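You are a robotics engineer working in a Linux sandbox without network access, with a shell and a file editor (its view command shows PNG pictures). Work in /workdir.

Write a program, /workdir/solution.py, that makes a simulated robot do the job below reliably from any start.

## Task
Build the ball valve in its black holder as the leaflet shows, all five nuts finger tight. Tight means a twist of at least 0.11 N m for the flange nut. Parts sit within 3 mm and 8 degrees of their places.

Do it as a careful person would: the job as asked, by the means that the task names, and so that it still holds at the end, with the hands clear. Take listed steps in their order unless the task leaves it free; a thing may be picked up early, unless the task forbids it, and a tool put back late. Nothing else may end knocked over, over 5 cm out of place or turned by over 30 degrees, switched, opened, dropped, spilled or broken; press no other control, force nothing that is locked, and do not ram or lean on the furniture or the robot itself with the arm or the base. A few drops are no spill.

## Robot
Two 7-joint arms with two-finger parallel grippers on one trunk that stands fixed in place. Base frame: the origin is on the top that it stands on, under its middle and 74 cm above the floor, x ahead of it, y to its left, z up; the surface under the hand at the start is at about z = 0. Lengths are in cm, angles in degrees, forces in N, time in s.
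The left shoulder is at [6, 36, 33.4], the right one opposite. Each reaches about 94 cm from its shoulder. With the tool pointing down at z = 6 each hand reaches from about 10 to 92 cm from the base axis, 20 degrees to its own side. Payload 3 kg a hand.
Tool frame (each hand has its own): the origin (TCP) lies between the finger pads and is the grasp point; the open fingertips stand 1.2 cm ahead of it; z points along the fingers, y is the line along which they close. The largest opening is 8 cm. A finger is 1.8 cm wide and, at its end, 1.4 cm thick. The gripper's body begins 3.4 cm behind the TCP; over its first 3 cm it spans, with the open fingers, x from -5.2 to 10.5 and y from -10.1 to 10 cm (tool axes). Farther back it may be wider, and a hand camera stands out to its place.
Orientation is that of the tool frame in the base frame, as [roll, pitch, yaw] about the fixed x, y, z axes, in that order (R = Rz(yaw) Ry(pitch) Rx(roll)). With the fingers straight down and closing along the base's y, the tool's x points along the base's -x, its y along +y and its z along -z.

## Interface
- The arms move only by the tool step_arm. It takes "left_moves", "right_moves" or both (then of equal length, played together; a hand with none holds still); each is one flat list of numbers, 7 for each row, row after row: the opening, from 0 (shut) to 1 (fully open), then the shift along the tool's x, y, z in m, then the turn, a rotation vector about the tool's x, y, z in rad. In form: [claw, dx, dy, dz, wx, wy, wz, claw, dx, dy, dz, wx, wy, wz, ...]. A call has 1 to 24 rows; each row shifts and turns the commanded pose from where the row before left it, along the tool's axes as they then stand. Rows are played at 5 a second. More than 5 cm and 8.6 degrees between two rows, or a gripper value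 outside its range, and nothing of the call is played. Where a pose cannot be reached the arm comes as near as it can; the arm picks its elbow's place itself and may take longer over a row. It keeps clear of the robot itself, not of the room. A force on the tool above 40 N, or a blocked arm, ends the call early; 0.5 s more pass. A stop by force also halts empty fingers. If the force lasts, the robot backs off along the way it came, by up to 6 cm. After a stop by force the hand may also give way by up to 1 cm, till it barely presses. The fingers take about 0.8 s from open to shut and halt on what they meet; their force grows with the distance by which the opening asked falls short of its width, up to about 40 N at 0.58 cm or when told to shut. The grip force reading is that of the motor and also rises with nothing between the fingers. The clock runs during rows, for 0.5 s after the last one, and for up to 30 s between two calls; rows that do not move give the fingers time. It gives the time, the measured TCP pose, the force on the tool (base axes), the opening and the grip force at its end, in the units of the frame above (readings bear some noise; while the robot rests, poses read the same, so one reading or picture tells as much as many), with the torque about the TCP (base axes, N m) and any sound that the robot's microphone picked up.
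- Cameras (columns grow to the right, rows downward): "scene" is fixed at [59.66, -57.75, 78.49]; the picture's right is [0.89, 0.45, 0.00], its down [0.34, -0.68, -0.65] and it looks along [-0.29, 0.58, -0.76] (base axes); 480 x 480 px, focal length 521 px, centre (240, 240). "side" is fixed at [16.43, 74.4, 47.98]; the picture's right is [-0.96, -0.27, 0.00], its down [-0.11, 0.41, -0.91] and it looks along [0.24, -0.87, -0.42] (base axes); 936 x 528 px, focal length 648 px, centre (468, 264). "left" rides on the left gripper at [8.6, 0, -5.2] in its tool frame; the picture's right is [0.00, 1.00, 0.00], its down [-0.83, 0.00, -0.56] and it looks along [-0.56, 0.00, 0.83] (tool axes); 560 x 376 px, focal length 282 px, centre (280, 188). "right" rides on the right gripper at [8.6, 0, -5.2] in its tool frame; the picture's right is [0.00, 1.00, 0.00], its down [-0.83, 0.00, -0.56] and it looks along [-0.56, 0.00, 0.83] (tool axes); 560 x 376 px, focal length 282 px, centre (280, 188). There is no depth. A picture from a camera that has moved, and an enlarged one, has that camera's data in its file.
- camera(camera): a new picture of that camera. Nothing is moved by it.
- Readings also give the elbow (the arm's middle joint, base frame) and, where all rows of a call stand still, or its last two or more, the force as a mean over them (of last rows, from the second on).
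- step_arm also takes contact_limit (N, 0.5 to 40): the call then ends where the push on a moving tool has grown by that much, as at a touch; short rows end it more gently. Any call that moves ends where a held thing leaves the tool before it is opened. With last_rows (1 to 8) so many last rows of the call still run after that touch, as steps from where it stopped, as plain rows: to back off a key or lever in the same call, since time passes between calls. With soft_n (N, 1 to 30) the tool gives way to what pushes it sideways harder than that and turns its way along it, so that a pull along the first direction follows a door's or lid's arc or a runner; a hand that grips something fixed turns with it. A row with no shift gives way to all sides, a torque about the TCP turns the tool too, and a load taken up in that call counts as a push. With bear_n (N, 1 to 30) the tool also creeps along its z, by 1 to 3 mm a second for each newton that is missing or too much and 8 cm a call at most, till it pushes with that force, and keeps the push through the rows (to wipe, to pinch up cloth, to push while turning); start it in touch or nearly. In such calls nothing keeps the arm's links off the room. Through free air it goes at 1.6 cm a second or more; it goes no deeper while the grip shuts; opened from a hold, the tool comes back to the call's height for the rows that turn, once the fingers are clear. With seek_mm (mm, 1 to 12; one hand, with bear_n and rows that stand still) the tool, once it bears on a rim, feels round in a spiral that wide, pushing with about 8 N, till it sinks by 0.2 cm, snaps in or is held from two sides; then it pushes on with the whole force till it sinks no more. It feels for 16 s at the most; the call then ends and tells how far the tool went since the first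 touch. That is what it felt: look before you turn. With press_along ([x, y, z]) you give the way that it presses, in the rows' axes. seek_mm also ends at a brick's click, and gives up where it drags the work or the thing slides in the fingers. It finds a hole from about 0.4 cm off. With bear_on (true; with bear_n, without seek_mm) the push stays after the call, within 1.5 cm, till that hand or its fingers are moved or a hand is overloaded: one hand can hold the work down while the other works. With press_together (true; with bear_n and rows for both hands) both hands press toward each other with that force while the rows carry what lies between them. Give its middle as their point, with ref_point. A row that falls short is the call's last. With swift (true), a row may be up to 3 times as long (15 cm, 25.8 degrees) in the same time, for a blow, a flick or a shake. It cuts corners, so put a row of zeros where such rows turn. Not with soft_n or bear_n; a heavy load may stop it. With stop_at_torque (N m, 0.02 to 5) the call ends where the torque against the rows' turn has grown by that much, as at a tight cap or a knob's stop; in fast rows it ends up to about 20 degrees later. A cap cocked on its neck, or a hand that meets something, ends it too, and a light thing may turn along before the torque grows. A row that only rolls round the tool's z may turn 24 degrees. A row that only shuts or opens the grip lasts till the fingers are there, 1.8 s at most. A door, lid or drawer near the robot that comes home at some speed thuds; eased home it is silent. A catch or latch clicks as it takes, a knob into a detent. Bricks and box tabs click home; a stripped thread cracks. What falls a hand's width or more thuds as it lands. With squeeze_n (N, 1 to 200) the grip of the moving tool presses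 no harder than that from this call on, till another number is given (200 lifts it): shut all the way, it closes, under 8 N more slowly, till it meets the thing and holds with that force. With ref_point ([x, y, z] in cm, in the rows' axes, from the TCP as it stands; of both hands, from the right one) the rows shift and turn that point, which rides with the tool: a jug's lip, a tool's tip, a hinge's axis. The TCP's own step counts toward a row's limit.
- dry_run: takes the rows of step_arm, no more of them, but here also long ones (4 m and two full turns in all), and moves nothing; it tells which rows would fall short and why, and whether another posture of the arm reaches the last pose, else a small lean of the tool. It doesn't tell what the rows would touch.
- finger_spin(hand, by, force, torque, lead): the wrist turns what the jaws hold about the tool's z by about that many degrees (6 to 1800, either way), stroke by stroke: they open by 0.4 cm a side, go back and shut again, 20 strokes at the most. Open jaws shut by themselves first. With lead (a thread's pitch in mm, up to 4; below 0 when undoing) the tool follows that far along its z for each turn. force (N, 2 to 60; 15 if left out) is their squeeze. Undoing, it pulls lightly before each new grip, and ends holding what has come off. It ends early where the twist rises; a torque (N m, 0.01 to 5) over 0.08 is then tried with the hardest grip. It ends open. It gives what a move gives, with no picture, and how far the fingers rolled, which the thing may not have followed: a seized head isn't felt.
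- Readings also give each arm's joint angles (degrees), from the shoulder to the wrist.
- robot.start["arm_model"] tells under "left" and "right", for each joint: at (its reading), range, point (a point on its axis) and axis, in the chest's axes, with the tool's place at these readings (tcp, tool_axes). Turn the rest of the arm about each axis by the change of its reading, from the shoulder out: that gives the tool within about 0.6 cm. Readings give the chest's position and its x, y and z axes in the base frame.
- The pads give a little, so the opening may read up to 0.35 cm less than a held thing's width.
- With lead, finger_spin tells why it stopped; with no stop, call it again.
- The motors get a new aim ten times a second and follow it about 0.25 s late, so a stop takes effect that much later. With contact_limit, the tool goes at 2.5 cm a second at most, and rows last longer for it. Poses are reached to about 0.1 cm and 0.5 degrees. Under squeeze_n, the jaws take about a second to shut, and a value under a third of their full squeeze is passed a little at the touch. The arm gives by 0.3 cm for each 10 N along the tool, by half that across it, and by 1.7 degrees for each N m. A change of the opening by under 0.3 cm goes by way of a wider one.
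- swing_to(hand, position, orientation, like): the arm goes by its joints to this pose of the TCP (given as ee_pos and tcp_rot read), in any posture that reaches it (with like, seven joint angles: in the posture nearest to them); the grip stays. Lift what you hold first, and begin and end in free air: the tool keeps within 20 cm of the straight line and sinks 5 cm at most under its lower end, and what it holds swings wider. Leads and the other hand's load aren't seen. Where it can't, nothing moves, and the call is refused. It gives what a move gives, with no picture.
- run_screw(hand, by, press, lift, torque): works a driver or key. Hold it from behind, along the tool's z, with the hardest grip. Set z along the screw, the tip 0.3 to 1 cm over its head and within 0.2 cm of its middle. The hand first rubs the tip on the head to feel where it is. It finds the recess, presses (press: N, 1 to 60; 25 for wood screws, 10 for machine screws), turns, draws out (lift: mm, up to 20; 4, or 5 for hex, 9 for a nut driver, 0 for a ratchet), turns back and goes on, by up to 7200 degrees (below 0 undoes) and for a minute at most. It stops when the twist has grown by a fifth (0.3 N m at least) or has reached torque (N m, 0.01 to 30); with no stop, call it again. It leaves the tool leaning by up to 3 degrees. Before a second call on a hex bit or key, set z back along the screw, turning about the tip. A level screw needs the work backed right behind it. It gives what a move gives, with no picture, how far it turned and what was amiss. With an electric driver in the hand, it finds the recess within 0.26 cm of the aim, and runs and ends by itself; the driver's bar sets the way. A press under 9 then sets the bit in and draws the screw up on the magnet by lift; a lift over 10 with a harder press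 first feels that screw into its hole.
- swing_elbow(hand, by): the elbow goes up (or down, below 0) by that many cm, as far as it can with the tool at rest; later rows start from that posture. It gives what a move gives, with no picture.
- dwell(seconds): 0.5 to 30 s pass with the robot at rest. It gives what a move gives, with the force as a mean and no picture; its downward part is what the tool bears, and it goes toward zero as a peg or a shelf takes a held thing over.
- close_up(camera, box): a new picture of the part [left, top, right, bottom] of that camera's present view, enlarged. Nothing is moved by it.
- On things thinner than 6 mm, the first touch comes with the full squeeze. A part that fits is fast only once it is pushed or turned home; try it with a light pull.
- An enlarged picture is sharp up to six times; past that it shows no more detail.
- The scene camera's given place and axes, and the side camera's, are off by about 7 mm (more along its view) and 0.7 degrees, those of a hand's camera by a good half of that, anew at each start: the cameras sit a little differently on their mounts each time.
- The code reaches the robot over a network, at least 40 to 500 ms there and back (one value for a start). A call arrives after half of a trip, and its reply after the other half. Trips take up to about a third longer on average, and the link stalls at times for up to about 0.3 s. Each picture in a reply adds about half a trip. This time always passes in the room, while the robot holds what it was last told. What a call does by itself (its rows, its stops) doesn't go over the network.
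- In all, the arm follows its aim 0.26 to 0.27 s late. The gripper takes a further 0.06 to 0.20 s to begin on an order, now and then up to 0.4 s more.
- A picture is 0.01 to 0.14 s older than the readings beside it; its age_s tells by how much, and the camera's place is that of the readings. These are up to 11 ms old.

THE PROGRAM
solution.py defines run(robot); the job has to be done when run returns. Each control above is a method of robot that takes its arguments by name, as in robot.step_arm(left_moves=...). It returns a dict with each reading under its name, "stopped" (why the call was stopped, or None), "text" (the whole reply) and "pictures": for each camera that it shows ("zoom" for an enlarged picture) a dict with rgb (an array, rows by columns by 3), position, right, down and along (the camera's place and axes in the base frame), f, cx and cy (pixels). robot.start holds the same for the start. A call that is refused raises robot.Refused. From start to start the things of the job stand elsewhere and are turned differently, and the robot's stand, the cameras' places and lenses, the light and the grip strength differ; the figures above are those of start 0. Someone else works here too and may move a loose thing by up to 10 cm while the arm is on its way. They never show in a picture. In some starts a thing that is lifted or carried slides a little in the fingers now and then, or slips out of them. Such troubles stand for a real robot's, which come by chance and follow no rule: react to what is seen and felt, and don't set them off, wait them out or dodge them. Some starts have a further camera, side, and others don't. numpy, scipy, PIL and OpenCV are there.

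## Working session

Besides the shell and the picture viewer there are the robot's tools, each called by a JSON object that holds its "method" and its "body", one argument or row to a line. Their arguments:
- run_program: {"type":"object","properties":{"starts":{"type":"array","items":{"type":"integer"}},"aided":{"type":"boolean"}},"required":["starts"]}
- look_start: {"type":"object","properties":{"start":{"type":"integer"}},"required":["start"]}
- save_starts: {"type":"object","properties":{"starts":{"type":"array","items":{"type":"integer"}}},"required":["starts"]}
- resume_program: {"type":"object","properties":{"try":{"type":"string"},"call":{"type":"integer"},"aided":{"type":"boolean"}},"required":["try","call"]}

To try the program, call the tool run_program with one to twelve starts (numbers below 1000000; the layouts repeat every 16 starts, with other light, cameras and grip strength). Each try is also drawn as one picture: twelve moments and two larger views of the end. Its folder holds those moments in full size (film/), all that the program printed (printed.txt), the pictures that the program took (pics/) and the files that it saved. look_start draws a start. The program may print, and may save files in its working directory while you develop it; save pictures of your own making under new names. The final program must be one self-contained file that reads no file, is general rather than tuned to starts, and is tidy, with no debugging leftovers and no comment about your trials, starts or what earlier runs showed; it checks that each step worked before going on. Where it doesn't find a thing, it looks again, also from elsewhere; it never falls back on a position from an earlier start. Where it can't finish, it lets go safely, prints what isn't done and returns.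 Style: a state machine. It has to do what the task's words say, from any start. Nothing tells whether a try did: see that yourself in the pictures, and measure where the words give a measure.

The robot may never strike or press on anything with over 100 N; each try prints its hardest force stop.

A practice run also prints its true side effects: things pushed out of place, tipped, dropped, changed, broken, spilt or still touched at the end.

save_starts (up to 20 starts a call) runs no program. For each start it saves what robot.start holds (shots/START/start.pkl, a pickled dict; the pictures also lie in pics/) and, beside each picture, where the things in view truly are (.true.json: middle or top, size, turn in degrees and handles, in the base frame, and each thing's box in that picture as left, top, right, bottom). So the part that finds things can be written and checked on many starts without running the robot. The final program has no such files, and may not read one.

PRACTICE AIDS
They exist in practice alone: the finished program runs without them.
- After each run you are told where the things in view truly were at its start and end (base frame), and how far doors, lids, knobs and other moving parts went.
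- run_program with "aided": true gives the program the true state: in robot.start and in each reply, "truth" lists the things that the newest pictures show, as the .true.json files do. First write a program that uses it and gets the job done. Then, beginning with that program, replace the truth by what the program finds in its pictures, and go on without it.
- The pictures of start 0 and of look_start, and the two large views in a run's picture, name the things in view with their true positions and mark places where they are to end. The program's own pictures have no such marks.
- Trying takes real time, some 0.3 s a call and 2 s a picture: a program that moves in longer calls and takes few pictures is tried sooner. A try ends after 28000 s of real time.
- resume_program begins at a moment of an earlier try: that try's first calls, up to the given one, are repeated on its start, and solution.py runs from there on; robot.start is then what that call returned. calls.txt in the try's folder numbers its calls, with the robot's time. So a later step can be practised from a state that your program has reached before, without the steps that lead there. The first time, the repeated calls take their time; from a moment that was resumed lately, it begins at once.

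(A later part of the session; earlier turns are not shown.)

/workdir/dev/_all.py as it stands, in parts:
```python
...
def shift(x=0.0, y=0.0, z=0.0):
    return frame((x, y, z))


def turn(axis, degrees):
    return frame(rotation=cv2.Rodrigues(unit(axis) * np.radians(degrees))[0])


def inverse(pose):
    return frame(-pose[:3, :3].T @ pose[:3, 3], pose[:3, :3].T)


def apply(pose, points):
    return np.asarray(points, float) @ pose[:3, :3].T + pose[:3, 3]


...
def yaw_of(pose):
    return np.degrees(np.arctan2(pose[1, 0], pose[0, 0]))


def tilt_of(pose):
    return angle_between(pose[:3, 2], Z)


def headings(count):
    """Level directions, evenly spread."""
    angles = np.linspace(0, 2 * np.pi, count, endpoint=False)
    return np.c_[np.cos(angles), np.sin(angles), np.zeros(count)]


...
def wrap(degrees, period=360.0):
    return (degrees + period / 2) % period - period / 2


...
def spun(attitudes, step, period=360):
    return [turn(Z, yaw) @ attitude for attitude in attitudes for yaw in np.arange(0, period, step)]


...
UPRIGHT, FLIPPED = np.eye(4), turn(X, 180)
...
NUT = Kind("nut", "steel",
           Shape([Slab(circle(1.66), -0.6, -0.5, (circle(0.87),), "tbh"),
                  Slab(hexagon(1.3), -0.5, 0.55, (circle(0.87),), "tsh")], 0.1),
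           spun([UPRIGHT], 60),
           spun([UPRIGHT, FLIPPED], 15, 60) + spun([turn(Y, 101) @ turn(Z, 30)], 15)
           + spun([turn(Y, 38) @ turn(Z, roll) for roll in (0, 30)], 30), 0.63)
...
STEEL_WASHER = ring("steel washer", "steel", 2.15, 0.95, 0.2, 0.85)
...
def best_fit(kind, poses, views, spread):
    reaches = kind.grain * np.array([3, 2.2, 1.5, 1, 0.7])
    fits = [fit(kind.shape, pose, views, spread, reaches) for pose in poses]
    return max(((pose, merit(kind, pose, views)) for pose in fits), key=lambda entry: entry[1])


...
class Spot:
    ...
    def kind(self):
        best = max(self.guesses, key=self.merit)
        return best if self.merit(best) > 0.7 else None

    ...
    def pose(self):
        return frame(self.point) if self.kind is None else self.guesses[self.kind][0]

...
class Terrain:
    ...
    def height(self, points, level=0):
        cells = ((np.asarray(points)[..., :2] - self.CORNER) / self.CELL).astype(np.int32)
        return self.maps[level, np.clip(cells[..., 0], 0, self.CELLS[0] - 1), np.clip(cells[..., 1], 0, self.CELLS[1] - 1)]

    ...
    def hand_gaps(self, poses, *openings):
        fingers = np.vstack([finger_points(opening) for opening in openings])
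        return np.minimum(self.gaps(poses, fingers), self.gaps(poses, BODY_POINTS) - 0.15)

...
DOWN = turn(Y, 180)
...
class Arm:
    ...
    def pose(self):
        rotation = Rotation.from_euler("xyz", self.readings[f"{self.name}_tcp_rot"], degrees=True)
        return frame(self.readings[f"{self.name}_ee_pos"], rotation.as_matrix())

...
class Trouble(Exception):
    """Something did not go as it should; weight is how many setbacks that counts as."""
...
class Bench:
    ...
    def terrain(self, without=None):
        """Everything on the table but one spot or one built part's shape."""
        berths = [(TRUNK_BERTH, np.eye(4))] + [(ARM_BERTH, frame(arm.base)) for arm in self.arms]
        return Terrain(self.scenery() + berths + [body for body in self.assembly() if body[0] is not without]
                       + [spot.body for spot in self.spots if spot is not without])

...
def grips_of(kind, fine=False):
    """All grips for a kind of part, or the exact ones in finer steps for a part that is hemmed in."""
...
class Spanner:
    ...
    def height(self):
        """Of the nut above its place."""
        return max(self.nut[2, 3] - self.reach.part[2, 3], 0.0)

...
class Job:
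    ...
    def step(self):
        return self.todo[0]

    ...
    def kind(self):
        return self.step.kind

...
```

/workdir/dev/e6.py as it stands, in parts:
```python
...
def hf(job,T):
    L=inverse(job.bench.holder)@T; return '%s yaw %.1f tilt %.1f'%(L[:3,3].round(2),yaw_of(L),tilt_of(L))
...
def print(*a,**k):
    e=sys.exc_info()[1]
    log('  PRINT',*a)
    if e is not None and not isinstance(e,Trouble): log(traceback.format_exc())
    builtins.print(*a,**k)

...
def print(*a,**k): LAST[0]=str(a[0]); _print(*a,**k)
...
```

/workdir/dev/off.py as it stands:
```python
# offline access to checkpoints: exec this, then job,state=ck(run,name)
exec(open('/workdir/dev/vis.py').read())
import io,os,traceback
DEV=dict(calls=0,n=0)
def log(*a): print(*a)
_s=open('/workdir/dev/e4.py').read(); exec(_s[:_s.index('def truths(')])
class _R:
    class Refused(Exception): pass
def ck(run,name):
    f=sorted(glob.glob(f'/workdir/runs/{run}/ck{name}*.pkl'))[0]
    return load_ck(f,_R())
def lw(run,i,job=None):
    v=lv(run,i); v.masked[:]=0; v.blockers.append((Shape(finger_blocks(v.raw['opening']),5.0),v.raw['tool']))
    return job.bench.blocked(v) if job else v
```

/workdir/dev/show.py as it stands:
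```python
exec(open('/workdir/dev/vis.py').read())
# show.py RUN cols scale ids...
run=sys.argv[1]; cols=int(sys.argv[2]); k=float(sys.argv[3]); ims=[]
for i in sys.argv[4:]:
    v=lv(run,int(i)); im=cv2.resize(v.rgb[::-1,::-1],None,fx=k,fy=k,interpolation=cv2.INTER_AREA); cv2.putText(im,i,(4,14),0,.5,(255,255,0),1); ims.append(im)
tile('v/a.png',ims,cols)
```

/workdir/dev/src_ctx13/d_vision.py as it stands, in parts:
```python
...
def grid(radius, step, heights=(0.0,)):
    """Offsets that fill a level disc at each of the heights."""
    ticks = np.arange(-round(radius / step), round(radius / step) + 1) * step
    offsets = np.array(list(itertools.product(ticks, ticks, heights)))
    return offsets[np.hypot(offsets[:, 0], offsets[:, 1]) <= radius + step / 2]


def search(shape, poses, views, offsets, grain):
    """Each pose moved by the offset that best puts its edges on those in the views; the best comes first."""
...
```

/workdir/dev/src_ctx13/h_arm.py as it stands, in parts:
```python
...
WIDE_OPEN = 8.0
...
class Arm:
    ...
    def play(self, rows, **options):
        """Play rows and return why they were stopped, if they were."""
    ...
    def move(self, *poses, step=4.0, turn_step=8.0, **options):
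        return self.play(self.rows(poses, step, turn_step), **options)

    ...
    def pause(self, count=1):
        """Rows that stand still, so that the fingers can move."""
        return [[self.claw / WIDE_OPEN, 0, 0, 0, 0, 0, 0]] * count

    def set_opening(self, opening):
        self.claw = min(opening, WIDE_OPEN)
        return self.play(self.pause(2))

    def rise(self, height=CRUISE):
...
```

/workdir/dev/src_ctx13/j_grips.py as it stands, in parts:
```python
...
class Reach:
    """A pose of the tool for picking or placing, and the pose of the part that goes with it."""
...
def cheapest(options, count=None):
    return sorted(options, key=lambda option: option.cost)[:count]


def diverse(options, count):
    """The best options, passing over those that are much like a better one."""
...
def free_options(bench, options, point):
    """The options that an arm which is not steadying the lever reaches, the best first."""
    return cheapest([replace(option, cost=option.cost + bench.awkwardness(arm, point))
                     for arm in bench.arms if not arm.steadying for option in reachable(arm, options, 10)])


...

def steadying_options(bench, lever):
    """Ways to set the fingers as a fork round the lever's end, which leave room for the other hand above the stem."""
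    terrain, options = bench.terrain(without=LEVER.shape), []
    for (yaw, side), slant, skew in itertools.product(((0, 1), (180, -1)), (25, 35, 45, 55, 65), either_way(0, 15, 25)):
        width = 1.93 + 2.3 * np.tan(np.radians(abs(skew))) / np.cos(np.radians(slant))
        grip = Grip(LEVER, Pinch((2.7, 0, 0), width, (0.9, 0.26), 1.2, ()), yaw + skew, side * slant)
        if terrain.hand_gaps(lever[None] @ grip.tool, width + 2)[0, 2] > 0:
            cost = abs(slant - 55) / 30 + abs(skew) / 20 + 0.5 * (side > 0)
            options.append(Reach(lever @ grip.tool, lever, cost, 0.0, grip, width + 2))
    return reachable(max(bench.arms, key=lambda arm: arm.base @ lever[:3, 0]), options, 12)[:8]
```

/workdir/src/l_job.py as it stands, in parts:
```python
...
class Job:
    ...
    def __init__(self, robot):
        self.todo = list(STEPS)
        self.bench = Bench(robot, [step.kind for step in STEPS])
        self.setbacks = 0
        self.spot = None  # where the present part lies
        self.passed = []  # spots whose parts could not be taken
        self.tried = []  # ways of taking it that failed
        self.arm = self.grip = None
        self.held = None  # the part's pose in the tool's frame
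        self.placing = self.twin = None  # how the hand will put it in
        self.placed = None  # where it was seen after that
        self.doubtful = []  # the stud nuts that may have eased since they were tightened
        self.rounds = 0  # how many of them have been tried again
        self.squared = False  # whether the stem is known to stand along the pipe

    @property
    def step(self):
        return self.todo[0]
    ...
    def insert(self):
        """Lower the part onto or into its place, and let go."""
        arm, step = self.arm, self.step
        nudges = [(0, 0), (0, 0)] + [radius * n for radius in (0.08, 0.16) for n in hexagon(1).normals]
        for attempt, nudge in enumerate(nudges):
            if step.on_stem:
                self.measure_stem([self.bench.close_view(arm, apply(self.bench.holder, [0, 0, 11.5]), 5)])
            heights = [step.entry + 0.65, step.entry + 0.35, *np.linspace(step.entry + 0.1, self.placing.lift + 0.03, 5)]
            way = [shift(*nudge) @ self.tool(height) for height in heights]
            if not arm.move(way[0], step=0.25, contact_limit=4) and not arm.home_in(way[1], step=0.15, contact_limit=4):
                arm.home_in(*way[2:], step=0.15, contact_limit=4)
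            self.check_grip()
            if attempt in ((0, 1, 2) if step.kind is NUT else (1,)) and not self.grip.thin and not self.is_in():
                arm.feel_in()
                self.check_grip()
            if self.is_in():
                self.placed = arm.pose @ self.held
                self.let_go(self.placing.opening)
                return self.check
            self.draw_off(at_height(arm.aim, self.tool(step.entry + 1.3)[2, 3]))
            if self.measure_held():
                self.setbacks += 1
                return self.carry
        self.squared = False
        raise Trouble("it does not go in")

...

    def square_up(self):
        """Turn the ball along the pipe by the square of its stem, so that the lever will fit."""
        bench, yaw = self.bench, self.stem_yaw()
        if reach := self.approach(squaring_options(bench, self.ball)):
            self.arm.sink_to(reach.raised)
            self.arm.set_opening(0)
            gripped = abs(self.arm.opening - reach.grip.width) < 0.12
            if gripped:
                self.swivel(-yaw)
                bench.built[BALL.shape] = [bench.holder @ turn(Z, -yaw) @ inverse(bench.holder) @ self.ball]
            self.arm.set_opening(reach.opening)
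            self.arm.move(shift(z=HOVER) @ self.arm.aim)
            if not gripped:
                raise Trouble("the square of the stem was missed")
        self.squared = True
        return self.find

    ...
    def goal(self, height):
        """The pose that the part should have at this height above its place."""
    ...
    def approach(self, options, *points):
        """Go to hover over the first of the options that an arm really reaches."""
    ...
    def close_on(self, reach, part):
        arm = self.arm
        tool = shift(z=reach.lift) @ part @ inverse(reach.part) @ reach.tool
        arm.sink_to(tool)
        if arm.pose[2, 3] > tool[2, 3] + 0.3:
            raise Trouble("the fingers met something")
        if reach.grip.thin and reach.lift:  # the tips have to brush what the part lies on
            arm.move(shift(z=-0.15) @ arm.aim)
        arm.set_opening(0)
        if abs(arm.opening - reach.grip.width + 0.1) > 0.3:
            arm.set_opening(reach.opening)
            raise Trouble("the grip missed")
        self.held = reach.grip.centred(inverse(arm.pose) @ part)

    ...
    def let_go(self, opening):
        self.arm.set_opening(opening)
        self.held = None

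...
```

View /workdir/v/b.png

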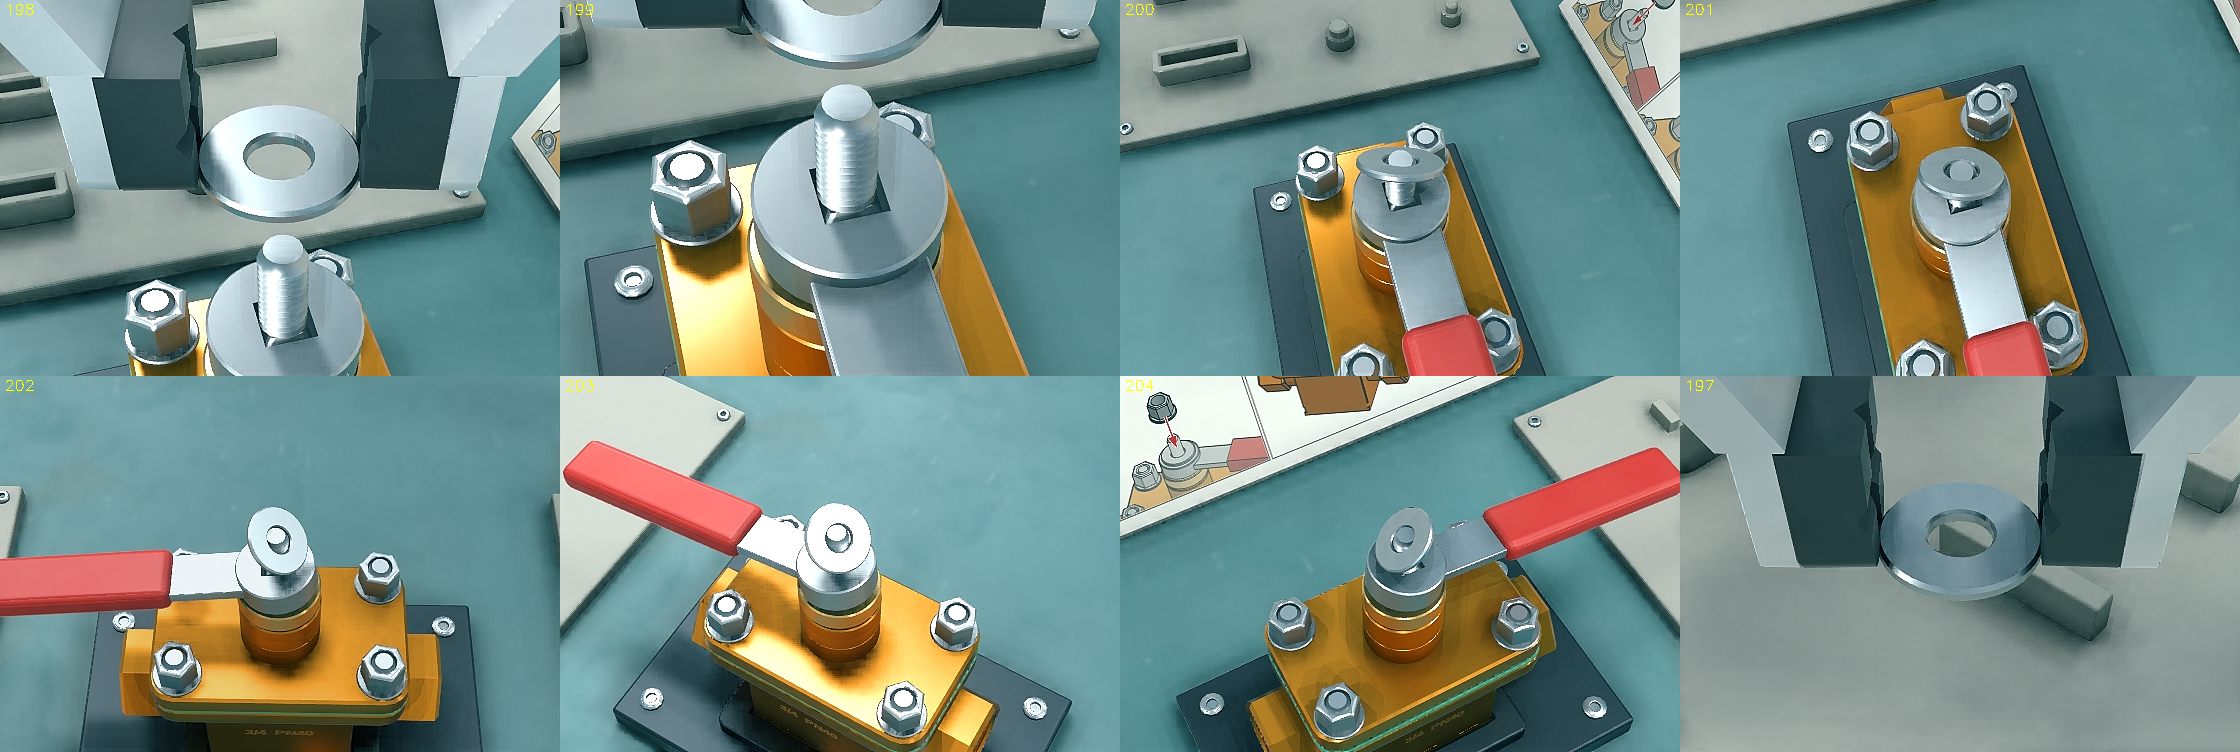

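```bash
cd /workdir; export OMP_NUM_THREADS=1; python3 dev/show.py 031_start103 3 1 209 210 211 > /dev/null; python3 - <<'E'
exec(open('/workdir/dev/off.py').read())
j,_=ck('031_start103','0861_pick')
b=j.bench; s=j.spot
print('nut in leaflet frame',np.round(apply(inverse(b.leaflet),s.pose[:3,3]),2),'leaflet in holder',hf(j,b.leaflet),'nut yaw rel leaflet',yaw_of(inverse(b.leaflet)@s.pose))
t=b.terrain(s)
poses=s.pose@np.array(NUT.twins)
for g in grips_of(NUT,True):
    tools=poses@g.tool
    gaps=t.hand_gaps(tools,g.width,g.width+0.6)[:,0]
    k=np.argmax(gaps)
    if gaps[k]>-6: print(round(g.cost,2),g.width,'lean',round(tilt_of(tools[k]@DOWN)),'yaw',round(wrap(yaw_of(tools[k])-yaw_of(b.leaflet))),'gap',gaps[k].round(2))
E
```

```text
nut in leaflet frame [22.93 11.02  0.58] leaflet in holder [ 2.81 17.2   0.  ] yaw -5.3 tilt 0.0 nut yaw rel leaflet -161.99440633448958
0.44 1.3 lean 40 yaw 18 gap -1.62
0.94 1.5 lean 40 yaw -17 gap -1.67
0.91 1.5 lean 37 yaw -17 gap -1.04
0.94 1.5 lean 40 yaw -12 gap -1.67
0.91 1.5 lean 37 yaw -12 gap -1.04
0.94 1.5 lean 40 yaw -7 gap -1.67
0.91 1.5 lean 37 yaw -7 gap -0.99
```

View /workdir/runs/031_start103/film.png

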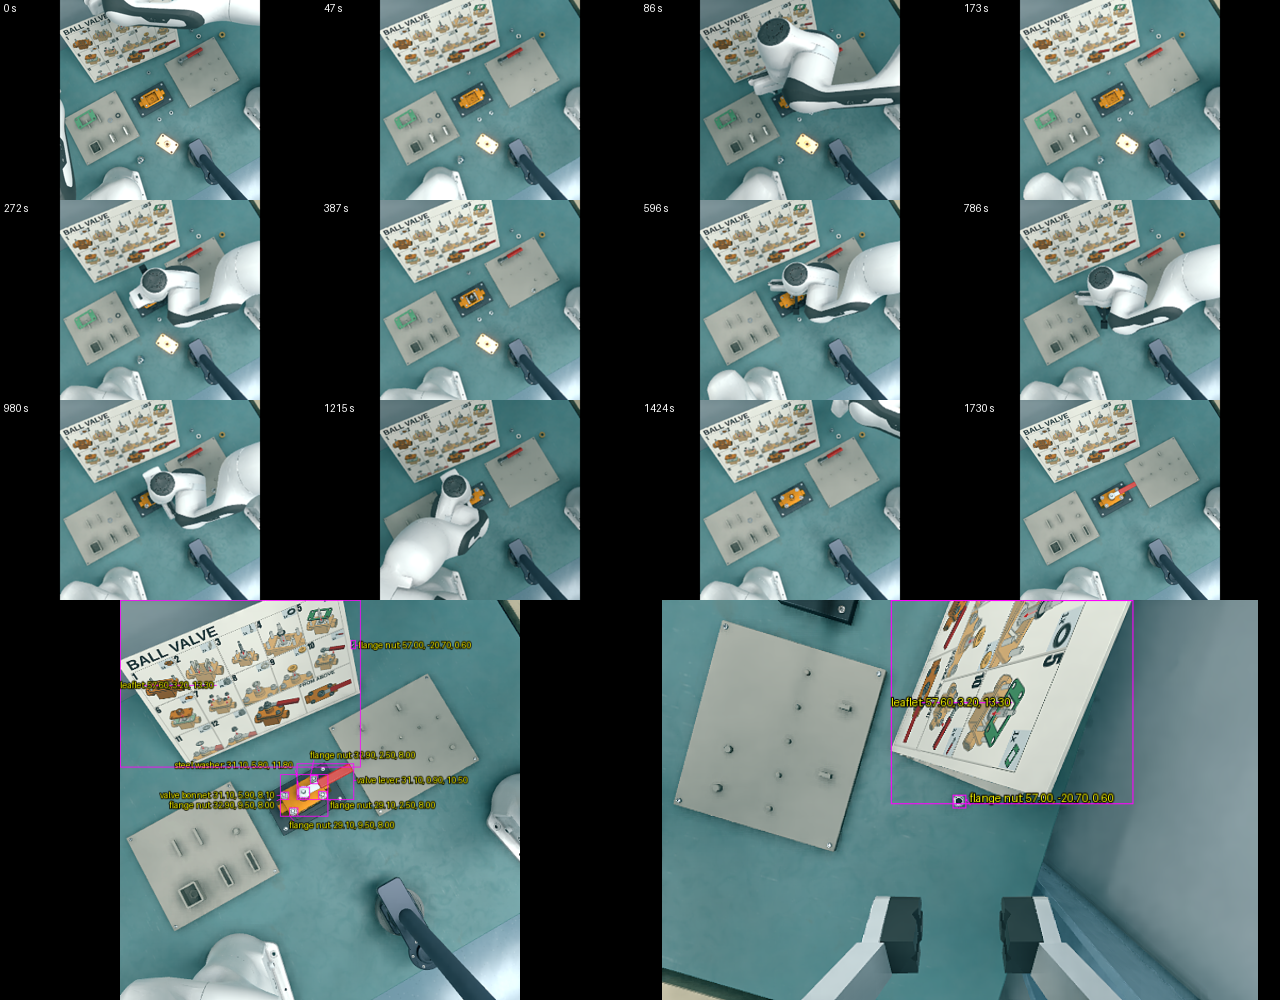

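```bash
cd /workdir; for r in 99 103 107 106; do echo "== $r"; grep -v "head pan\|^$" runs/031_start$r/log.txt > /tmp/l.txt; grep -n "passed its limit" runs/031_start$r/log.txt | while read l; do n=${l%%:*}; sed -n "$((n-5)),$((n+3))p" runs/031_start$r/log.txt | cut -c1-190; echo; done; done
```

```text
== 99
[855 1572s] FIND steel washer cpu 156 real 1568 rss 302
[859 1579s]   examine steel washer True [198, 199] [-18.27   7.81   0.86] yaw -139.9 tilt 0.0 {'steel ': 1.04} | steel  [-18.2   7.8   0.9] y-1 t0
[859 1579s] PICK steel washer cpu 157 real 1573 rss 302
[862 1585s]   approach 4 #0 left cost 3.1 lean 0 yaw -80 lift 0.17 w 2.15
[866 1589s]    ! step_arm ['touch']
[868 1591s]    ! step_arm ['stopped in row 1 (left hand): the force on the tool passed its limit at 40 N (the readings are from after the stop); the commanded pose is now the measured one']
[868 1591s]   shut -> 2.05 G 38 [0.4, 0.7, 0.7]
[868 1591s]   gripped 2.05 refit [ 0.02 -0.05 -0.03] err [-0.   -0.08 -0.16] F [0.4, 0.7, 0.7]
[871 1593s]   held v201 same [-0.    0.    1.23] open 2.05 | [ 0.1 -0.1  1.2]

== 103
[223 380s] FIND gasket cpu 69 real 426 rss 289
[230 397s]   examine gasket True [63, 64] [-29.71   6.6    1.39] yaw -177.7 tilt 10.3 {'gasket': 1.14} | gasket [-29.7   6.6   1.5] y1 t11
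[230 397s] PICK gasket cpu 71 real 439 rss 289
[230 397s]   approach 0 None
[233 408s]   approach 6 #0 left cost 2.8 lean 22 yaw -178 lift 0.18 w 2.25
[237 413s]    ! step_arm ['stopped in row 3 (left hand): the force on the tool passed its limit at 40 N (the readings are from after the stop); the commanded pose is now the measured one']
[239 415s]   shut -> 2.19 G 22 [-0.9, -0.4, 3.3]
[239 415s]   gripped 2.19 refit [-0.    0.02  0.02] err [-0.05  0.01 -0.06] F [-0.9, -0.4, 3.3]
[242 418s]   held v66 same [0.28 3.37 0.83] open 2.19 | [0.2 3.4 0.8]

[247 428s] FIND gasket cpu 78 real 466 rss 289
[252 435s]   examine gasket True [67, 68] [-39.97  20.1    0.1 ] yaw -170.2 tilt 0.0 {'gasket': 1.04} | gasket [-40.   20.1   0.1] y9 t0
[252 435s] PICK gasket cpu 79 real 471 rss 289
[255 440s]   approach 2 #0 left cost 1.8 lean 0 yaw -80 lift 0.33 w 5.60
[259 445s]    ! step_arm ['touch']
[261 447s]    ! step_arm ['stopped in row 1 (left hand): the force on the tool passed its limit at 40 N (the readings are from after the stop); the commanded pose is now the measured one']
[261 447s]   shut -> 5.53 G 22 [0.3, -0.4, -0.8]
[261 447s]   gripped 5.53 refit [-0.02 -0.   -0.03] err [-0.04 -0.06 -0.14] F [0.3, -0.4, -0.8]
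[264 450s]   held v70 same [ 3.04 -0.    1.17] open 5.53 | [ 3.1 -0.   1.1]

== 107
[258 482s] PUT_DOWN gasket cpu 85 real 517 rss 296
[263 492s] FIND gasket cpu 86 real 524 rss 296
[268 501s]   examine gasket True [73, 74] [-44.92  17.62   0.13] yaw -170.2 tilt 0.0 {'gasket': 1.07} | gasket [-44.8  17.6   0.1] y9 t0
[268 501s] PICK gasket cpu 87 real 530 rss 296
[271 509s]   approach 2 #0 left cost 1.8 lean 0 yaw -80 lift 0.30 w 5.60
[277 516s]    ! step_arm ['stopped in row 1 (left hand): the force on the tool passed its limit at 40 N (the readings are from after the stop); the commanded pose is now the measured one']
[277 516s]   shut -> 5.83 G 0 [-0.5, 0.0, 0.6]
[278 517s]   PRINT gasket: the grip missed
[278 517s] RECOVER gasket cpu 88 real 538 rss 296

[933 1881s] FIND steel washer cpu 304 real 1915 rss 311
[939 1894s]   examine steel washer True [238, 239] [-20.69   5.74   0.9 ] yaw -100.0 tilt 0.0 {'steel ': 1.05} | steel  [-20.7   5.7   0.9] y-5 t0
[939 1894s] PICK steel washer cpu 306 real 1922 rss 311
[942 1900s]   approach 6 #0 left cost 2.4 lean 0 yaw -40 lift 0.13 w 2.15
[946 1905s]    ! step_arm ['touch']
[948 1907s]    ! step_arm ['stopped in row 1 (left hand): the force on the tool passed its limit at 40 N (the readings are from after the stop); the commanded pose is now the measured one']
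[948 1907s]   shut -> 2.43 G 0 [1.2, -1.0, 0.2]
[949 1908s]   PRINT steel washer: the grip missed
[949 1908s] RECOVER steel washer cpu 306 real 1930 rss 311

== 106
[241 402s] PUT_DOWN gasket cpu 78 real 455 rss 295
[248 417s] FIND gasket cpu 79 real 470 rss 295
[261 434s]   examine gasket True [66, 67] [-17.39 -22.51   0.1 ] yaw 129.9 tilt 0.0 {'gasket': 0.9} | gasket [-17.4 -22.5   0.1] y-50 t0
[261 434s] PICK gasket cpu 81 real 483 rss 295
[266 442s]   approach 2 #0 right cost 2.0 lean 0 yaw 40 lift 0.33 w 5.60
[272 447s]    ! step_arm ['stopped in row 1 (right hand): the force on the tool passed its limit at 40 N (the readings are from after the stop); the commanded pose is now the measured one']
[272 447s]   shut -> 6.59 G 0 [-0.8, -0.6, 1.8]
[273 448s]   PRINT gasket: the grip missed
[273 448s] RECOVER gasket cpu 81 real 491 rss 295
```

```bash
cd /workdir; for x in "107 gasket: the grip" "106 gasket: the grip" "109 gasket: it slipped" "107 steel washer: the grip" "101 lever: it slipped" "107 nut: it slipped" "111 ball: its place"; do r=${x%% *}; p=${x#* }; echo "== $x"; grep -B9 -A0 "PRINT $p" runs/031_start$r/log.txt | grep -v "approach 0" | cut -c1-200; done
```

```text
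== 107 gasket: the grip
[255 479s]   gripped 0.78 refit [-0.    0.   -0.01] err [-0.03 -0.05  0.22] F [-1.2, -1.0, 2.7]
[258 482s]   held v72 same [ 1.36 -2.34  0.51] open 0.78 | [ 1.2 -2.3  0.5]
[258 482s] PUT_DOWN gasket cpu 85 real 517 rss 296
[263 492s] FIND gasket cpu 86 real 524 rss 296
[268 501s]   examine gasket True [73, 74] [-44.92  17.62   0.13] yaw -170.2 tilt 0.0 {'gasket': 1.07} | gasket [-44.8  17.6   0.1] y9 t0
[268 501s] PICK gasket cpu 87 real 530 rss 296
[271 509s]   approach 2 #0 left cost 1.8 lean 0 yaw -80 lift 0.30 w 5.60
[277 516s]    ! step_arm ['stopped in row 1 (left hand): the force on the tool passed its limit at 40 N (the readings are from after the stop); the commanded pose is now the measured one']
[277 516s]   shut -> 5.83 G 0 [-0.5, 0.0, 0.6]
[278 517s]   PRINT gasket: the grip missed
== 106 gasket: the grip
[238 400s]   gripped 2.19 refit [ 0.01  0.01 -0.02] err [-0.08 -0.02 -0.02] F [-0.1, -0.1, 0.9]
[241 402s]   held v65 same [0.19 3.37 0.62] open 2.19 | [0.1 3.4 0.6]
[241 402s] PUT_DOWN gasket cpu 78 real 455 rss 295
[248 417s] FIND gasket cpu 79 real 470 rss 295
[261 434s]   examine gasket True [66, 67] [-17.39 -22.51   0.1 ] yaw 129.9 tilt 0.0 {'gasket': 0.9} | gasket [-17.4 -22.5   0.1] y-50 t0
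[261 434s] PICK gasket cpu 81 real 483 rss 295
[266 442s]   approach 2 #0 right cost 2.0 lean 0 yaw 40 lift 0.33 w 5.60
[272 447s]    ! step_arm ['stopped in row 1 (right hand): the force on the tool passed its limit at 40 N (the readings are from after the stop); the commanded pose is now the measured one']
[272 447s]   shut -> 6.59 G 0 [-0.8, -0.6, 1.8]
[273 448s]   PRINT gasket: the grip missed
== 109 gasket: it slipped
[232 368s]   examine gasket True [68, 69] [-29.07   2.57   1.66] yaw -153.8 tilt 8.3 {'gasket': 0.95} | gasket [-29.1   2.6   1.6] y25 t8
[232 368s] PICK gasket cpu 74 real 458 rss 311
[235 377s]   approach 4 #0 left cost 1.6 lean 7 yaw -63 lift 0.00 w 5.60
[240 383s]   shut -> 5.52 G 43 [-0.1, 0.4, 0.3]
[240 383s]   gripped 5.52 refit [-0.01 -0.01  0.04] err [-0.03  0.05  0.04] F [-0.1, 0.4, 0.3]
[243 385s]   held v71 same [ 2.22 -0.    1.16] open 5.52 | [2.3 0.  1.3]
[243 385s] CARRY gasket cpu 77 real 473 rss 311
[245 389s]    ! step_arm ['stopped in row 13 (left hand): the held thing left the tool; the commanded pose is now the measured one']
[255 405s]   survey 145 leve1.23(30,4) bonn1.11(20,-5) pack0.98(38,-21) glan1.00(8,-13) nut0.98(-1,-19) nut1.12(48,5) nut0.97(39,-6) gask1.16(-15,5) nut1.26(-7,-10) nut1.11(-7,12)
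[255 405s]   PRINT gasket: it slipped out
== 107 steel washer: the grip
[933 1881s]   placed [235, 236, 237] [ 7.32  0.06 10.29] yaw -0.3 tilt 6.4 h 0.06 merit 1.11 | lever [ 5.   0.1 10.6] y0 t7
[933 1881s] TICK_OFF lever cpu 304 real 1915 rss 311
[933 1881s] FIND steel washer cpu 304 real 1915 rss 311
[939 1894s]   examine steel washer True [238, 239] [-20.69   5.74   0.9 ] yaw -100.0 tilt 0.0 {'steel ': 1.05} | steel  [-20.7   5.7   0.9] y-5 t0
[939 1894s] PICK steel washer cpu 306 real 1922 rss 311
[942 1900s]   approach 6 #0 left cost 2.4 lean 0 yaw -40 lift 0.13 w 2.15
[946 1905s]    ! step_arm ['touch']
[948 1907s]    ! step_arm ['stopped in row 1 (left hand): the force on the tool passed its limit at 40 N (the readings are from after the stop); the commanded pose is now the measured one']
[948 1907s]   shut -> 2.43 G 0 [1.2, -1.0, 0.2]
[949 1908s]   PRINT steel washer: the grip missed
== 101 lever: it slipped
[734 1626s] PICK lever cpu 140 real 1514 rss 301
[737 1637s]   approach 5 #0 left cost 1.3 lean 0 yaw -63 lift 0.23 w 1.93
[741 1643s]    ! step_arm ['touch']
[742 1645s]   shut -> 1.94 G 24 [-0.3, -0.4, -0.3]
[742 1645s]   gripped 1.94 refit [-0.02  0.01 -0.01] err [-0.02  0.03 -0.01] F [-0.3, -0.4, -0.3]
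[745 1648s]   held v178 same [ 5.74 -0.    0.84] open 1.94 | [ 0.8 -0.   0.8]
[745 1648s] CARRY lever cpu 141 real 1527 rss 301
[747 1652s]    ! step_arm ['stopped in row 10 (left hand): the held thing left the tool; the commanded pose is now the measured one']
[755 1670s]   survey 145 stee0.73(-18,7) leve1.32(26,-0) nut0.86(25,13)
[755 1670s]   PRINT lever: it slipped out
== 107 nut: it slipped
[416 792s]   examine nut True [107, 108] [ -6.01 -11.24   0.6 ] yaw 174.8 tilt 0.0 {'nut': 1.22} | nut [ -6.  -11.3   0.6] y-95 t0
[416 792s] PICK nut cpu 104 real 793 rss 297
[423 818s]   approach 6 #0 right cost 1.5 lean 0 yaw 25 lift 0.00 w 1.30
[428 825s]   shut -> 1.25 G 37 [-0.2, -0.3, 0.1]
[428 825s]   gripped 1.25 refit [ 0.   -0.   -0.03] err [-0.03  0.04  0.02] F [-0.2, -0.3, 0.1]
[431 827s]   held v110 same [ 0.04 -0.    0.98] open 1.25 | [0.1 0.  0.9]
[431 827s] CARRY nut cpu 105 real 810 rss 297
[433 832s]    ! step_arm ['stopped in row 16 (right hand): the held thing left the tool; the commanded pose is now the measured one']
[443 850s]   survey 145 leve1.23(33,7) nut0.93(33,-16) nut0.99(35,15) nut1.00(34,-0) nut0.73(-24,6) pack1.07(9,-12) nut0.72(-4,-9) nut0.73(-13,11) stee0.91(-21,5)
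[451 866s]   PRINT nut: it slipped out
== 111 ball: its place
[258 528s] REFUSED swing_to left [ -9.5 -13.8  33. ] it found no way there; nothing moved
[265 552s]   examine ball True [53, 54, 55] [-21.55 -27.48   1.79] yaw 35.4 tilt 99.0 {'ball': 0.77} | 
[265 552s] PICK ball cpu 88 real 493 rss 329
[277 595s]   approach 2 #1 right cost 3.8 lean 51 yaw 170 lift 0.14 w 1.19
[282 601s]   shut -> 1.16 G 24 [0.9, 0.8, 0.1]
[282 601s]   gripped 1.16 refit [-0.02  0.02 -0.11] err [ 0.08 -0.01  0.  ] F [0.9, 0.8, 0.1]
[285 604s]   held v57 same [3.81 0.   4.41] open 1.15 | [1.3 0.  2.2]
[285 604s] CARRY ball cpu 89 real 516 rss 329
[286 607s] REFUSED swing_to right [ -4.1 -19.9  69.7] it found no way there; nothing moved
[286 607s]   PRINT ball: its place cannot be reached
```

```bash
cd /workdir; python3 - <<'E'
from dev.sub import sub
# wiping a caught washer down
sub('src/l_job.py','''        self.squared = False
        if worth <= 0.6:
            self.placed = None
''','''        if kind is STEEL_WASHER and not self.wiped:
            return self.wipe
        self.squared = False
        if worth <= 0.6:
            self.placed = None
''')
sub('src/l_job.py','''    def square_up(self):
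''','''    def wipe(self):
        """Wipe down the stem with the fingers, which levels a washer that has caught aslant on its tip."""
        self.wiped = True
        reach = self.approach(wiping_options(self.bench, self.goal(0)))
        if reach is None:
            raise Trouble("the stem cannot be reached")
        self.arm.move(reach.raised, step=0.2, contact_limit=5)
        return self.check

    def square_up(self):
''')
sub('src/l_job.py','''                self.placed = arm.pose @ self.held
                self.let_go(self.placing.opening)
''','''                self.placed, self.wiped = arm.pose @ self.held, False
                self.let_go(self.placing.opening)
''')
sub('src/l_job.py','''        self.doubtful = []  # the stud''','''        self.wiped = False  # whether it has been wiped down the stem since
        self.doubtful = []  # the stud''')
sub('src/j_grips.py','''def steadying_options(''','''def wiping_options(bench, washer):
    """Upright poses of the hand with the fingers on either side of the stem, just above a washer that is home."""
    grip = cheapest(grips_of(STEEL_WASHER))[0]
    options = [Reach(washer @ twin @ grip.tool, washer, 0.0, 0.7, grip, 1.25) for twin in spun([UPRIGHT], 30)]
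    return diverse(free_options(bench, options, washer[:3, 3]), 4)


def steadying_options(''')
# slow closing
sub('src/l_job.py','''        if reach.grip.thin and reach.lift:  # the tips have to brush what the part lies on
            arm.move(shift(z=-0.15) @ arm.aim)
        arm.set_opening(0)
''','''        if reach.grip.thin and reach.lift:  # the tips have to brush what the part lies on, so they close slowly
            arm.move(shift(z=-0.15) @ arm.aim)
            arm.set_opening(0, squeeze=6)
        arm.set_opening(0)
''')
sub('src/h_arm.py','''    def set_opening(self, opening):
        self.claw = min(opening, WIDE_OPEN)
        return self.play(self.pause(2))
''','''    def set_opening(self, opening, squeeze=200):
        self.claw = min(opening, WIDE_OPEN)
        return self.play(self.pause(2), squeeze_n=squeeze)
''')
E
grep -n "set_opening" dev/e4.py dev/hooks.py; sed -n '/^_so=/,$p' dev/e4.py | cut -c1-220; sed -n 1,40p dev/e6.py | cut -c1-200
```

```text
dev/e4.py:69:_so=Arm.set_opening
dev/e4.py:70:def set_opening(a,o):
dev/e4.py:74:Arm.set_opening=set_opening
_so=Arm.set_opening
def set_opening(a,o):
    r=_so(a,o)
    if o==0: log('  shut -> %.2f G %.0f'%(a.opening,a.readings[a.name+'_grasp_force']),a.readings[a.name+'_contact_force'])
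    return r
Arm.set_opening=set_opening
def _isin(j,r,pre):
    P=j.arm.pose@j.held; h=j.height(P)
    log('  in' if r else '  NOT IN','h %.2f'%h,'off',(apply(P,j.kind.focus)-apply(j.goal(h),j.kind.focus))[:2].round(2),'F',j.arm.readings[j.arm.name+'_contact_force'],'T',j.arm.readings[j.arm.name+'_wrist_torque'])
wrap_method(Job,'is_in',_isin)
wrap_method(Bench,'examine',lambda b,r,pre,spot,kind: log('  examine',kind.name,r,[v.id for v in spot.views],hf(JOB[0],spot.pose),{k.name[:6]:round(g[1],2) for k,g in spot.guesses.items()},'|',truths(JOB[0],None,spot.pos
wrap_method(Bench,'survey',lambda b,r,pre,*a: log('  survey',len(a[0]),' '.join('%s%.2f(%.0f,%.0f)'%(s.kind.name[:4],s.merit(s.kind),*apply(inverse(b.holder),s.point)[:2]) for s in b.spots if s.kind)))
import builtins,sys,resource
def print(*a,**k):
    e=sys.exc_info()[1]
    log('  PRINT',*a)
    if e is not None and not isinstance(e,Trouble): log(traceback.format_exc())
    builtins.print(*a,**k)
cv2.setNumThreads(1)
MAXSET=7; MAXREAL=6000
def STOP(job,state): return job.setbacks>=MAXSET or time.time()-DEV['t0']>MAXREAL
def run(robot):
    spy=Spy(robot); state='orient'
    try:
        until=-1
        if robot.start.get('time',0)<1: job=Job(spy)
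        else:
            rows=[l.split() for l in open('/workdir/dev/resume.txt') if l.strip()]
            path,steps=min(rows,key=lambda r: abs(load_ck(r[0],spy)[0].bench.arms[0].readings['time']-robot.start['time']))
            job,state=load_ck(path,spy); until=len(job.todo)-int(steps)
            job.bench.arms[0].readings.update({k:v for k,v in robot.start.items() if k!='pictures'})
        JOB[0]=job; state=getattr(job,state)
        while state:
            log(state.__name__.upper(),job.kind.name if job.todo else '','cpu %.0f real %.0f rss %d'%(time.process_time(),time.time()-DEV['t0'],resource.getrusage(0).ru_maxrss/1024))
            if state.__name__ not in ('tick_off','recover'): save_ck(job,state.__name__,spy)
            if STOP and STOP(job,state) or len(job.todo)<=until: break
            state=job.advance(state)
        print('left:',len(job.todo),'sim %.0f cpu %.0f'%(DEV['time'],time.process_time()))
    except Exception: log(traceback.format_exc()); builtins.print('CRASH see log')
# ---- job hooks
import io, os
NAMES={'valve seat':'seat','valve ball':'ball','bonnet gasket':'gasket','valve bonnet':'bonnet','flange nut':'nut','valve lever':'lever'}
def idmap(robot):
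    D={'robot':robot}
    for i,K in enumerate(KINDS):
        D['k%d'%i]=K; D['s%d'%i]=K.shape
    for i,S in enumerate(STEPS): D['step%d'%i]=S
    for n in 'HOLDER HOLDER_MARKS LEDGES RACKS SHOULDERS PEGS TRAYS LEAFLET_STAND'.split(): D[n]=globals()[n]
    return D
def save_ck(job,state,robot):
    R={id(v):k for k,v in idmap(robot).items()}
    class P(pickle.Pickler):
        def persistent_id(s,o):
            if id(o) in R: return R[id(o)]
            if isinstance(o,Terrain): return 'none'
            if isinstance(o,type) and o.__name__ in globals() and globals()[o.__name__] is o: return 'cls:'+o.__name__
        def reducer_override(s,o):
            if type(o).__name__ in globals() and globals()[type(o).__name__] is type(o) and hasattr(o,'__dict__'):
                d=dict(o.__dict__)
                if isinstance(o,View): d['_gradients']={}; d['_responses']={}
                return object.__new__,(type(o),),d
            return NotImplemented
    rd=job.bench.arms[0].readings; rd.pop('pictures',None)
    with open('ck%04d_%s.pkl'%(DEV['calls'],state),'wb') as f: P(f).dump((job,state,DEV['calls'],DEV['n']))
def load_ck(path,robot):
    D=idmap(robot)
    class U(pickle.Unpickler):
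        def persistent_load(s,k): return None if k=='none' else globals()[k[4:]] if k.startswith('cls:') else D[k]
    job,state,DEV['calls'],DEV['n']=U(open(path,'rb')).load()
    job.bench.chart()
    return job,state
def hf(job,T):
    L=inverse(job.bench.holder)@T; return '%s yaw %.1f tilt %.1f'%(L[:3,3].round(2),yaw_of(L),tilt_of(L))
def truths(job,names=None,near=None,r=8):
    out=[]
    for t in DEV.get('now') or []:
        n=NAMES.get(t['name'],t['name']); c=np.array(t['centre'])
        if (names is None or n in names) and np.linalg.norm((c-near)[:2])<r and 'housing' not in n and 'leaflet' not in n:
            out.append('%s %s y%d t%d'%(n[:6],apply(inverse(job.bench.holder),c).round(1),wrap(t['yaw']-yaw_of(job.bench.holder)),t['tilt']))
```

```bash
cd /workdir; export OMP_NUM_THREADS=1; sed -i 's/^def set_opening(a,o):/def set_opening(a,o,**k):/; s/    r=_so(a,o)$/    r=_so(a,o,**k)/' dev/e4.py; sed -n '/^def search/,/^def support/p' src/d_vision.py; python3 - <<'E'
exec(open('/workdir/dev/off.py').read())
import time
for run,c,ids in (('031_start111','0940_check',range(200,205)),('031_start101','0816_check',range(197,202))):
    j,_=ck(run,c); V=[lw(run,i,j) for i in ids]
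    for n in (3,4,5):
        views=V[:n]; kind=j.kind; goal=j.goal(0)
        t=time.time()
        askew=[goal@turn(axis,tilt) for tilt in (7,14,21,28,38,50) for axis in headings(12)]
        offsets=grid(0.4,0.2,np.arange(0.2,j.step.entry+1,0.2))
        found=search(kind.shape,askew,views,offsets,1.5*kind.grain)
        fits=[best_fit(kind,[p],views,(0.2,0.2,0.2,5,5,6)) for _,p in found[:16]]
        print(run,n,' '.join('%d/%.1f:%.2f'%(tilt_of(p),j.height(p),w) for p,w in fits),'%.1f'%(time.time()-t))
E
```

```text
def search(shape, poses, views, offsets, grain):
    """Each pose moved by the offset that best puts its edges on those in the views; the best comes first."""
    found = []
    for pose in poses:
        sums, counts = zip(*(view.sweep(shape, pose, offsets, grain) for view in views))
        scores = (np.sum(sums, axis=0) - 0.1 * sum(counts)) / np.sqrt(sum(counts) + 20)
        found.append((float(scores.max()), frame(offsets[np.argmax(scores)]) @ pose))
    return sorted(found, key=lambda entry: -entry[0])


def fit(shape, pose, views, spread, reaches=(0.3, 0.2, 0.12, 0.07, 0.05), prior=None):
    """Pull the shape's edges onto those in the views.

    spread gives how far the pose may plausibly lie from the prior: three shifts (cm) and three turns
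    (degrees) along the base axes, or a 6 x 6 matrix whose columns are such steps (cm and rad).
    """
    prior = pose if prior is None else prior
    if np.ndim(spread) == 1:
        spread = np.diag(np.r_[spread[:3], np.radians(spread[3:])])
    for reach in reaches:
        blocks = []
        for view in views:
            points, pixels, normals = view.model_edges(shape, pose)
            if len(points) >= 5:
                limit = max(2.5, reach * view.scale(pose[:3, 3]))
                offsets, worth = view.match(pixels, normals, limit)
                gain = view.sensitivity(points, normals)
                slopes = np.c_[gain, np.cross(points - pose[:3, 3], gain)]
                blocks.append(np.c_[np.c_[slopes, offsets] / limit, worth])
        if not blocks:
            break
        rows = np.vstack(blocks)
        moved = np.r_[pose[:3, 3] - prior[:3, 3], rotvec(pose @ inverse(prior))]
        amounts = robust_solve(rows[:, :6] @ spread, rows[:, 6] + rows[:, :6] @ moved, rows[:, 7], rows[:, 6])
        pose = nudged(prior, spread @ amounts)
    return pose


def robust_solve(slopes, offsets, worth, misfit):
    """Least squares that shrugs off stray matches; each unknown has a prior of one."""
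    for width in (1.0, 0.6, 0.4, 0.3, 0.25):
        weights = 4 * worth / (1 + (misfit / width) ** 2) ** 1.5
        normal = slopes.T @ (slopes * weights[:, None]) + np.eye(slopes.shape[1])
        amounts = np.linalg.solve(normal, slopes.T @ (weights * offsets))
        misfit = offsets - slopes @ amounts
    return amounts


def support(shape, pose, views, slack=0.04, along=None):
031_start111 3 32/0.4:0.49 38/0.4:0.50 50/0.5:0.55 27/0.4:0.47 24/0.4:0.45 44/0.2:0.43 44/0.4:0.55 32/0.5:0.49 45/0.6:0.45 24/0.4:0.43 40/0.1:0.48 37/0.9:0.48 18/0.4:0.43 25/0.3:0.44 22/0.3:0.43 37/1.3:0.95 1.9
031_start111 4 26/0.4:0.47 32/0.4:0.50 38/0.4:0.54 22/0.4:0.46 46/0.7:0.58 39/0.9:0.57 50/0.5:0.54 33/0.5:0.54 22/0.4:0.45 42/0.5:0.52 17/0.5:0.45 24/0.6:0.49 26/0.3:0.44 37/1.2:0.98 29/1.0:0.55 40/1.0:0.58 2.1
031_start111 5 33/0.4:0.44 27/0.4:0.43 38/0.9:0.53 37/1.1:0.54 37/0.6:0.47 22/0.4:0.43 34/1.2:0.85 38/1.2:0.96 8/0.8:0.42 11/0.8:0.44 37/1.2:0.96 24/0.2:0.39 20/0.3:0.41 29/1.2:0.75 28/1.0:0.50 18/1.3:0.58 2.7
031_start101 3 49/1.2:0.92 9/0.0:0.53 8/0.1:0.53 48/1.2:0.91 9/0.1:0.51 20/0.6:0.49 9/0.1:0.52 41/1.5:0.73 38/1.3:0.74 7/0.1:0.53 33/1.4:0.66 41/1.5:0.60 8/0.1:0.53 47/1.2:0.87 24/1.8:0.55 3/1.0:0.61 1.7
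031_start101 4 9/0.0:0.48 49/1.2:0.89 8/0.0:0.49 14/0.2:0.44 7/0.1:0.47 14/0.1:0.46 7/0.1:0.47 45/1.3:0.74 7/0.1:0.46 7/0.1:0.45 41/1.5:0.67 8/0.2:0.45 6/0.2:0.46 6/0.1:0.47 5/0.4:0.55 4/0.4:0.55 2.3
031_start101 5 13/-0.0:0.46 9/-0.0:0.48 49/1.2:0.87 21/0.0:0.49 10/-0.0:0.49 14/0.0:0.47 36/0.2:0.36 21/-0.0:0.51 9/0.1:0.48 9/-0.0:0.50 29/0.3:0.34 14/0.0:0.48 25/0.0:0.50 8/-0.0:0.49 36/-0.0:0.46 8/-0.0:0.48 2.8
```

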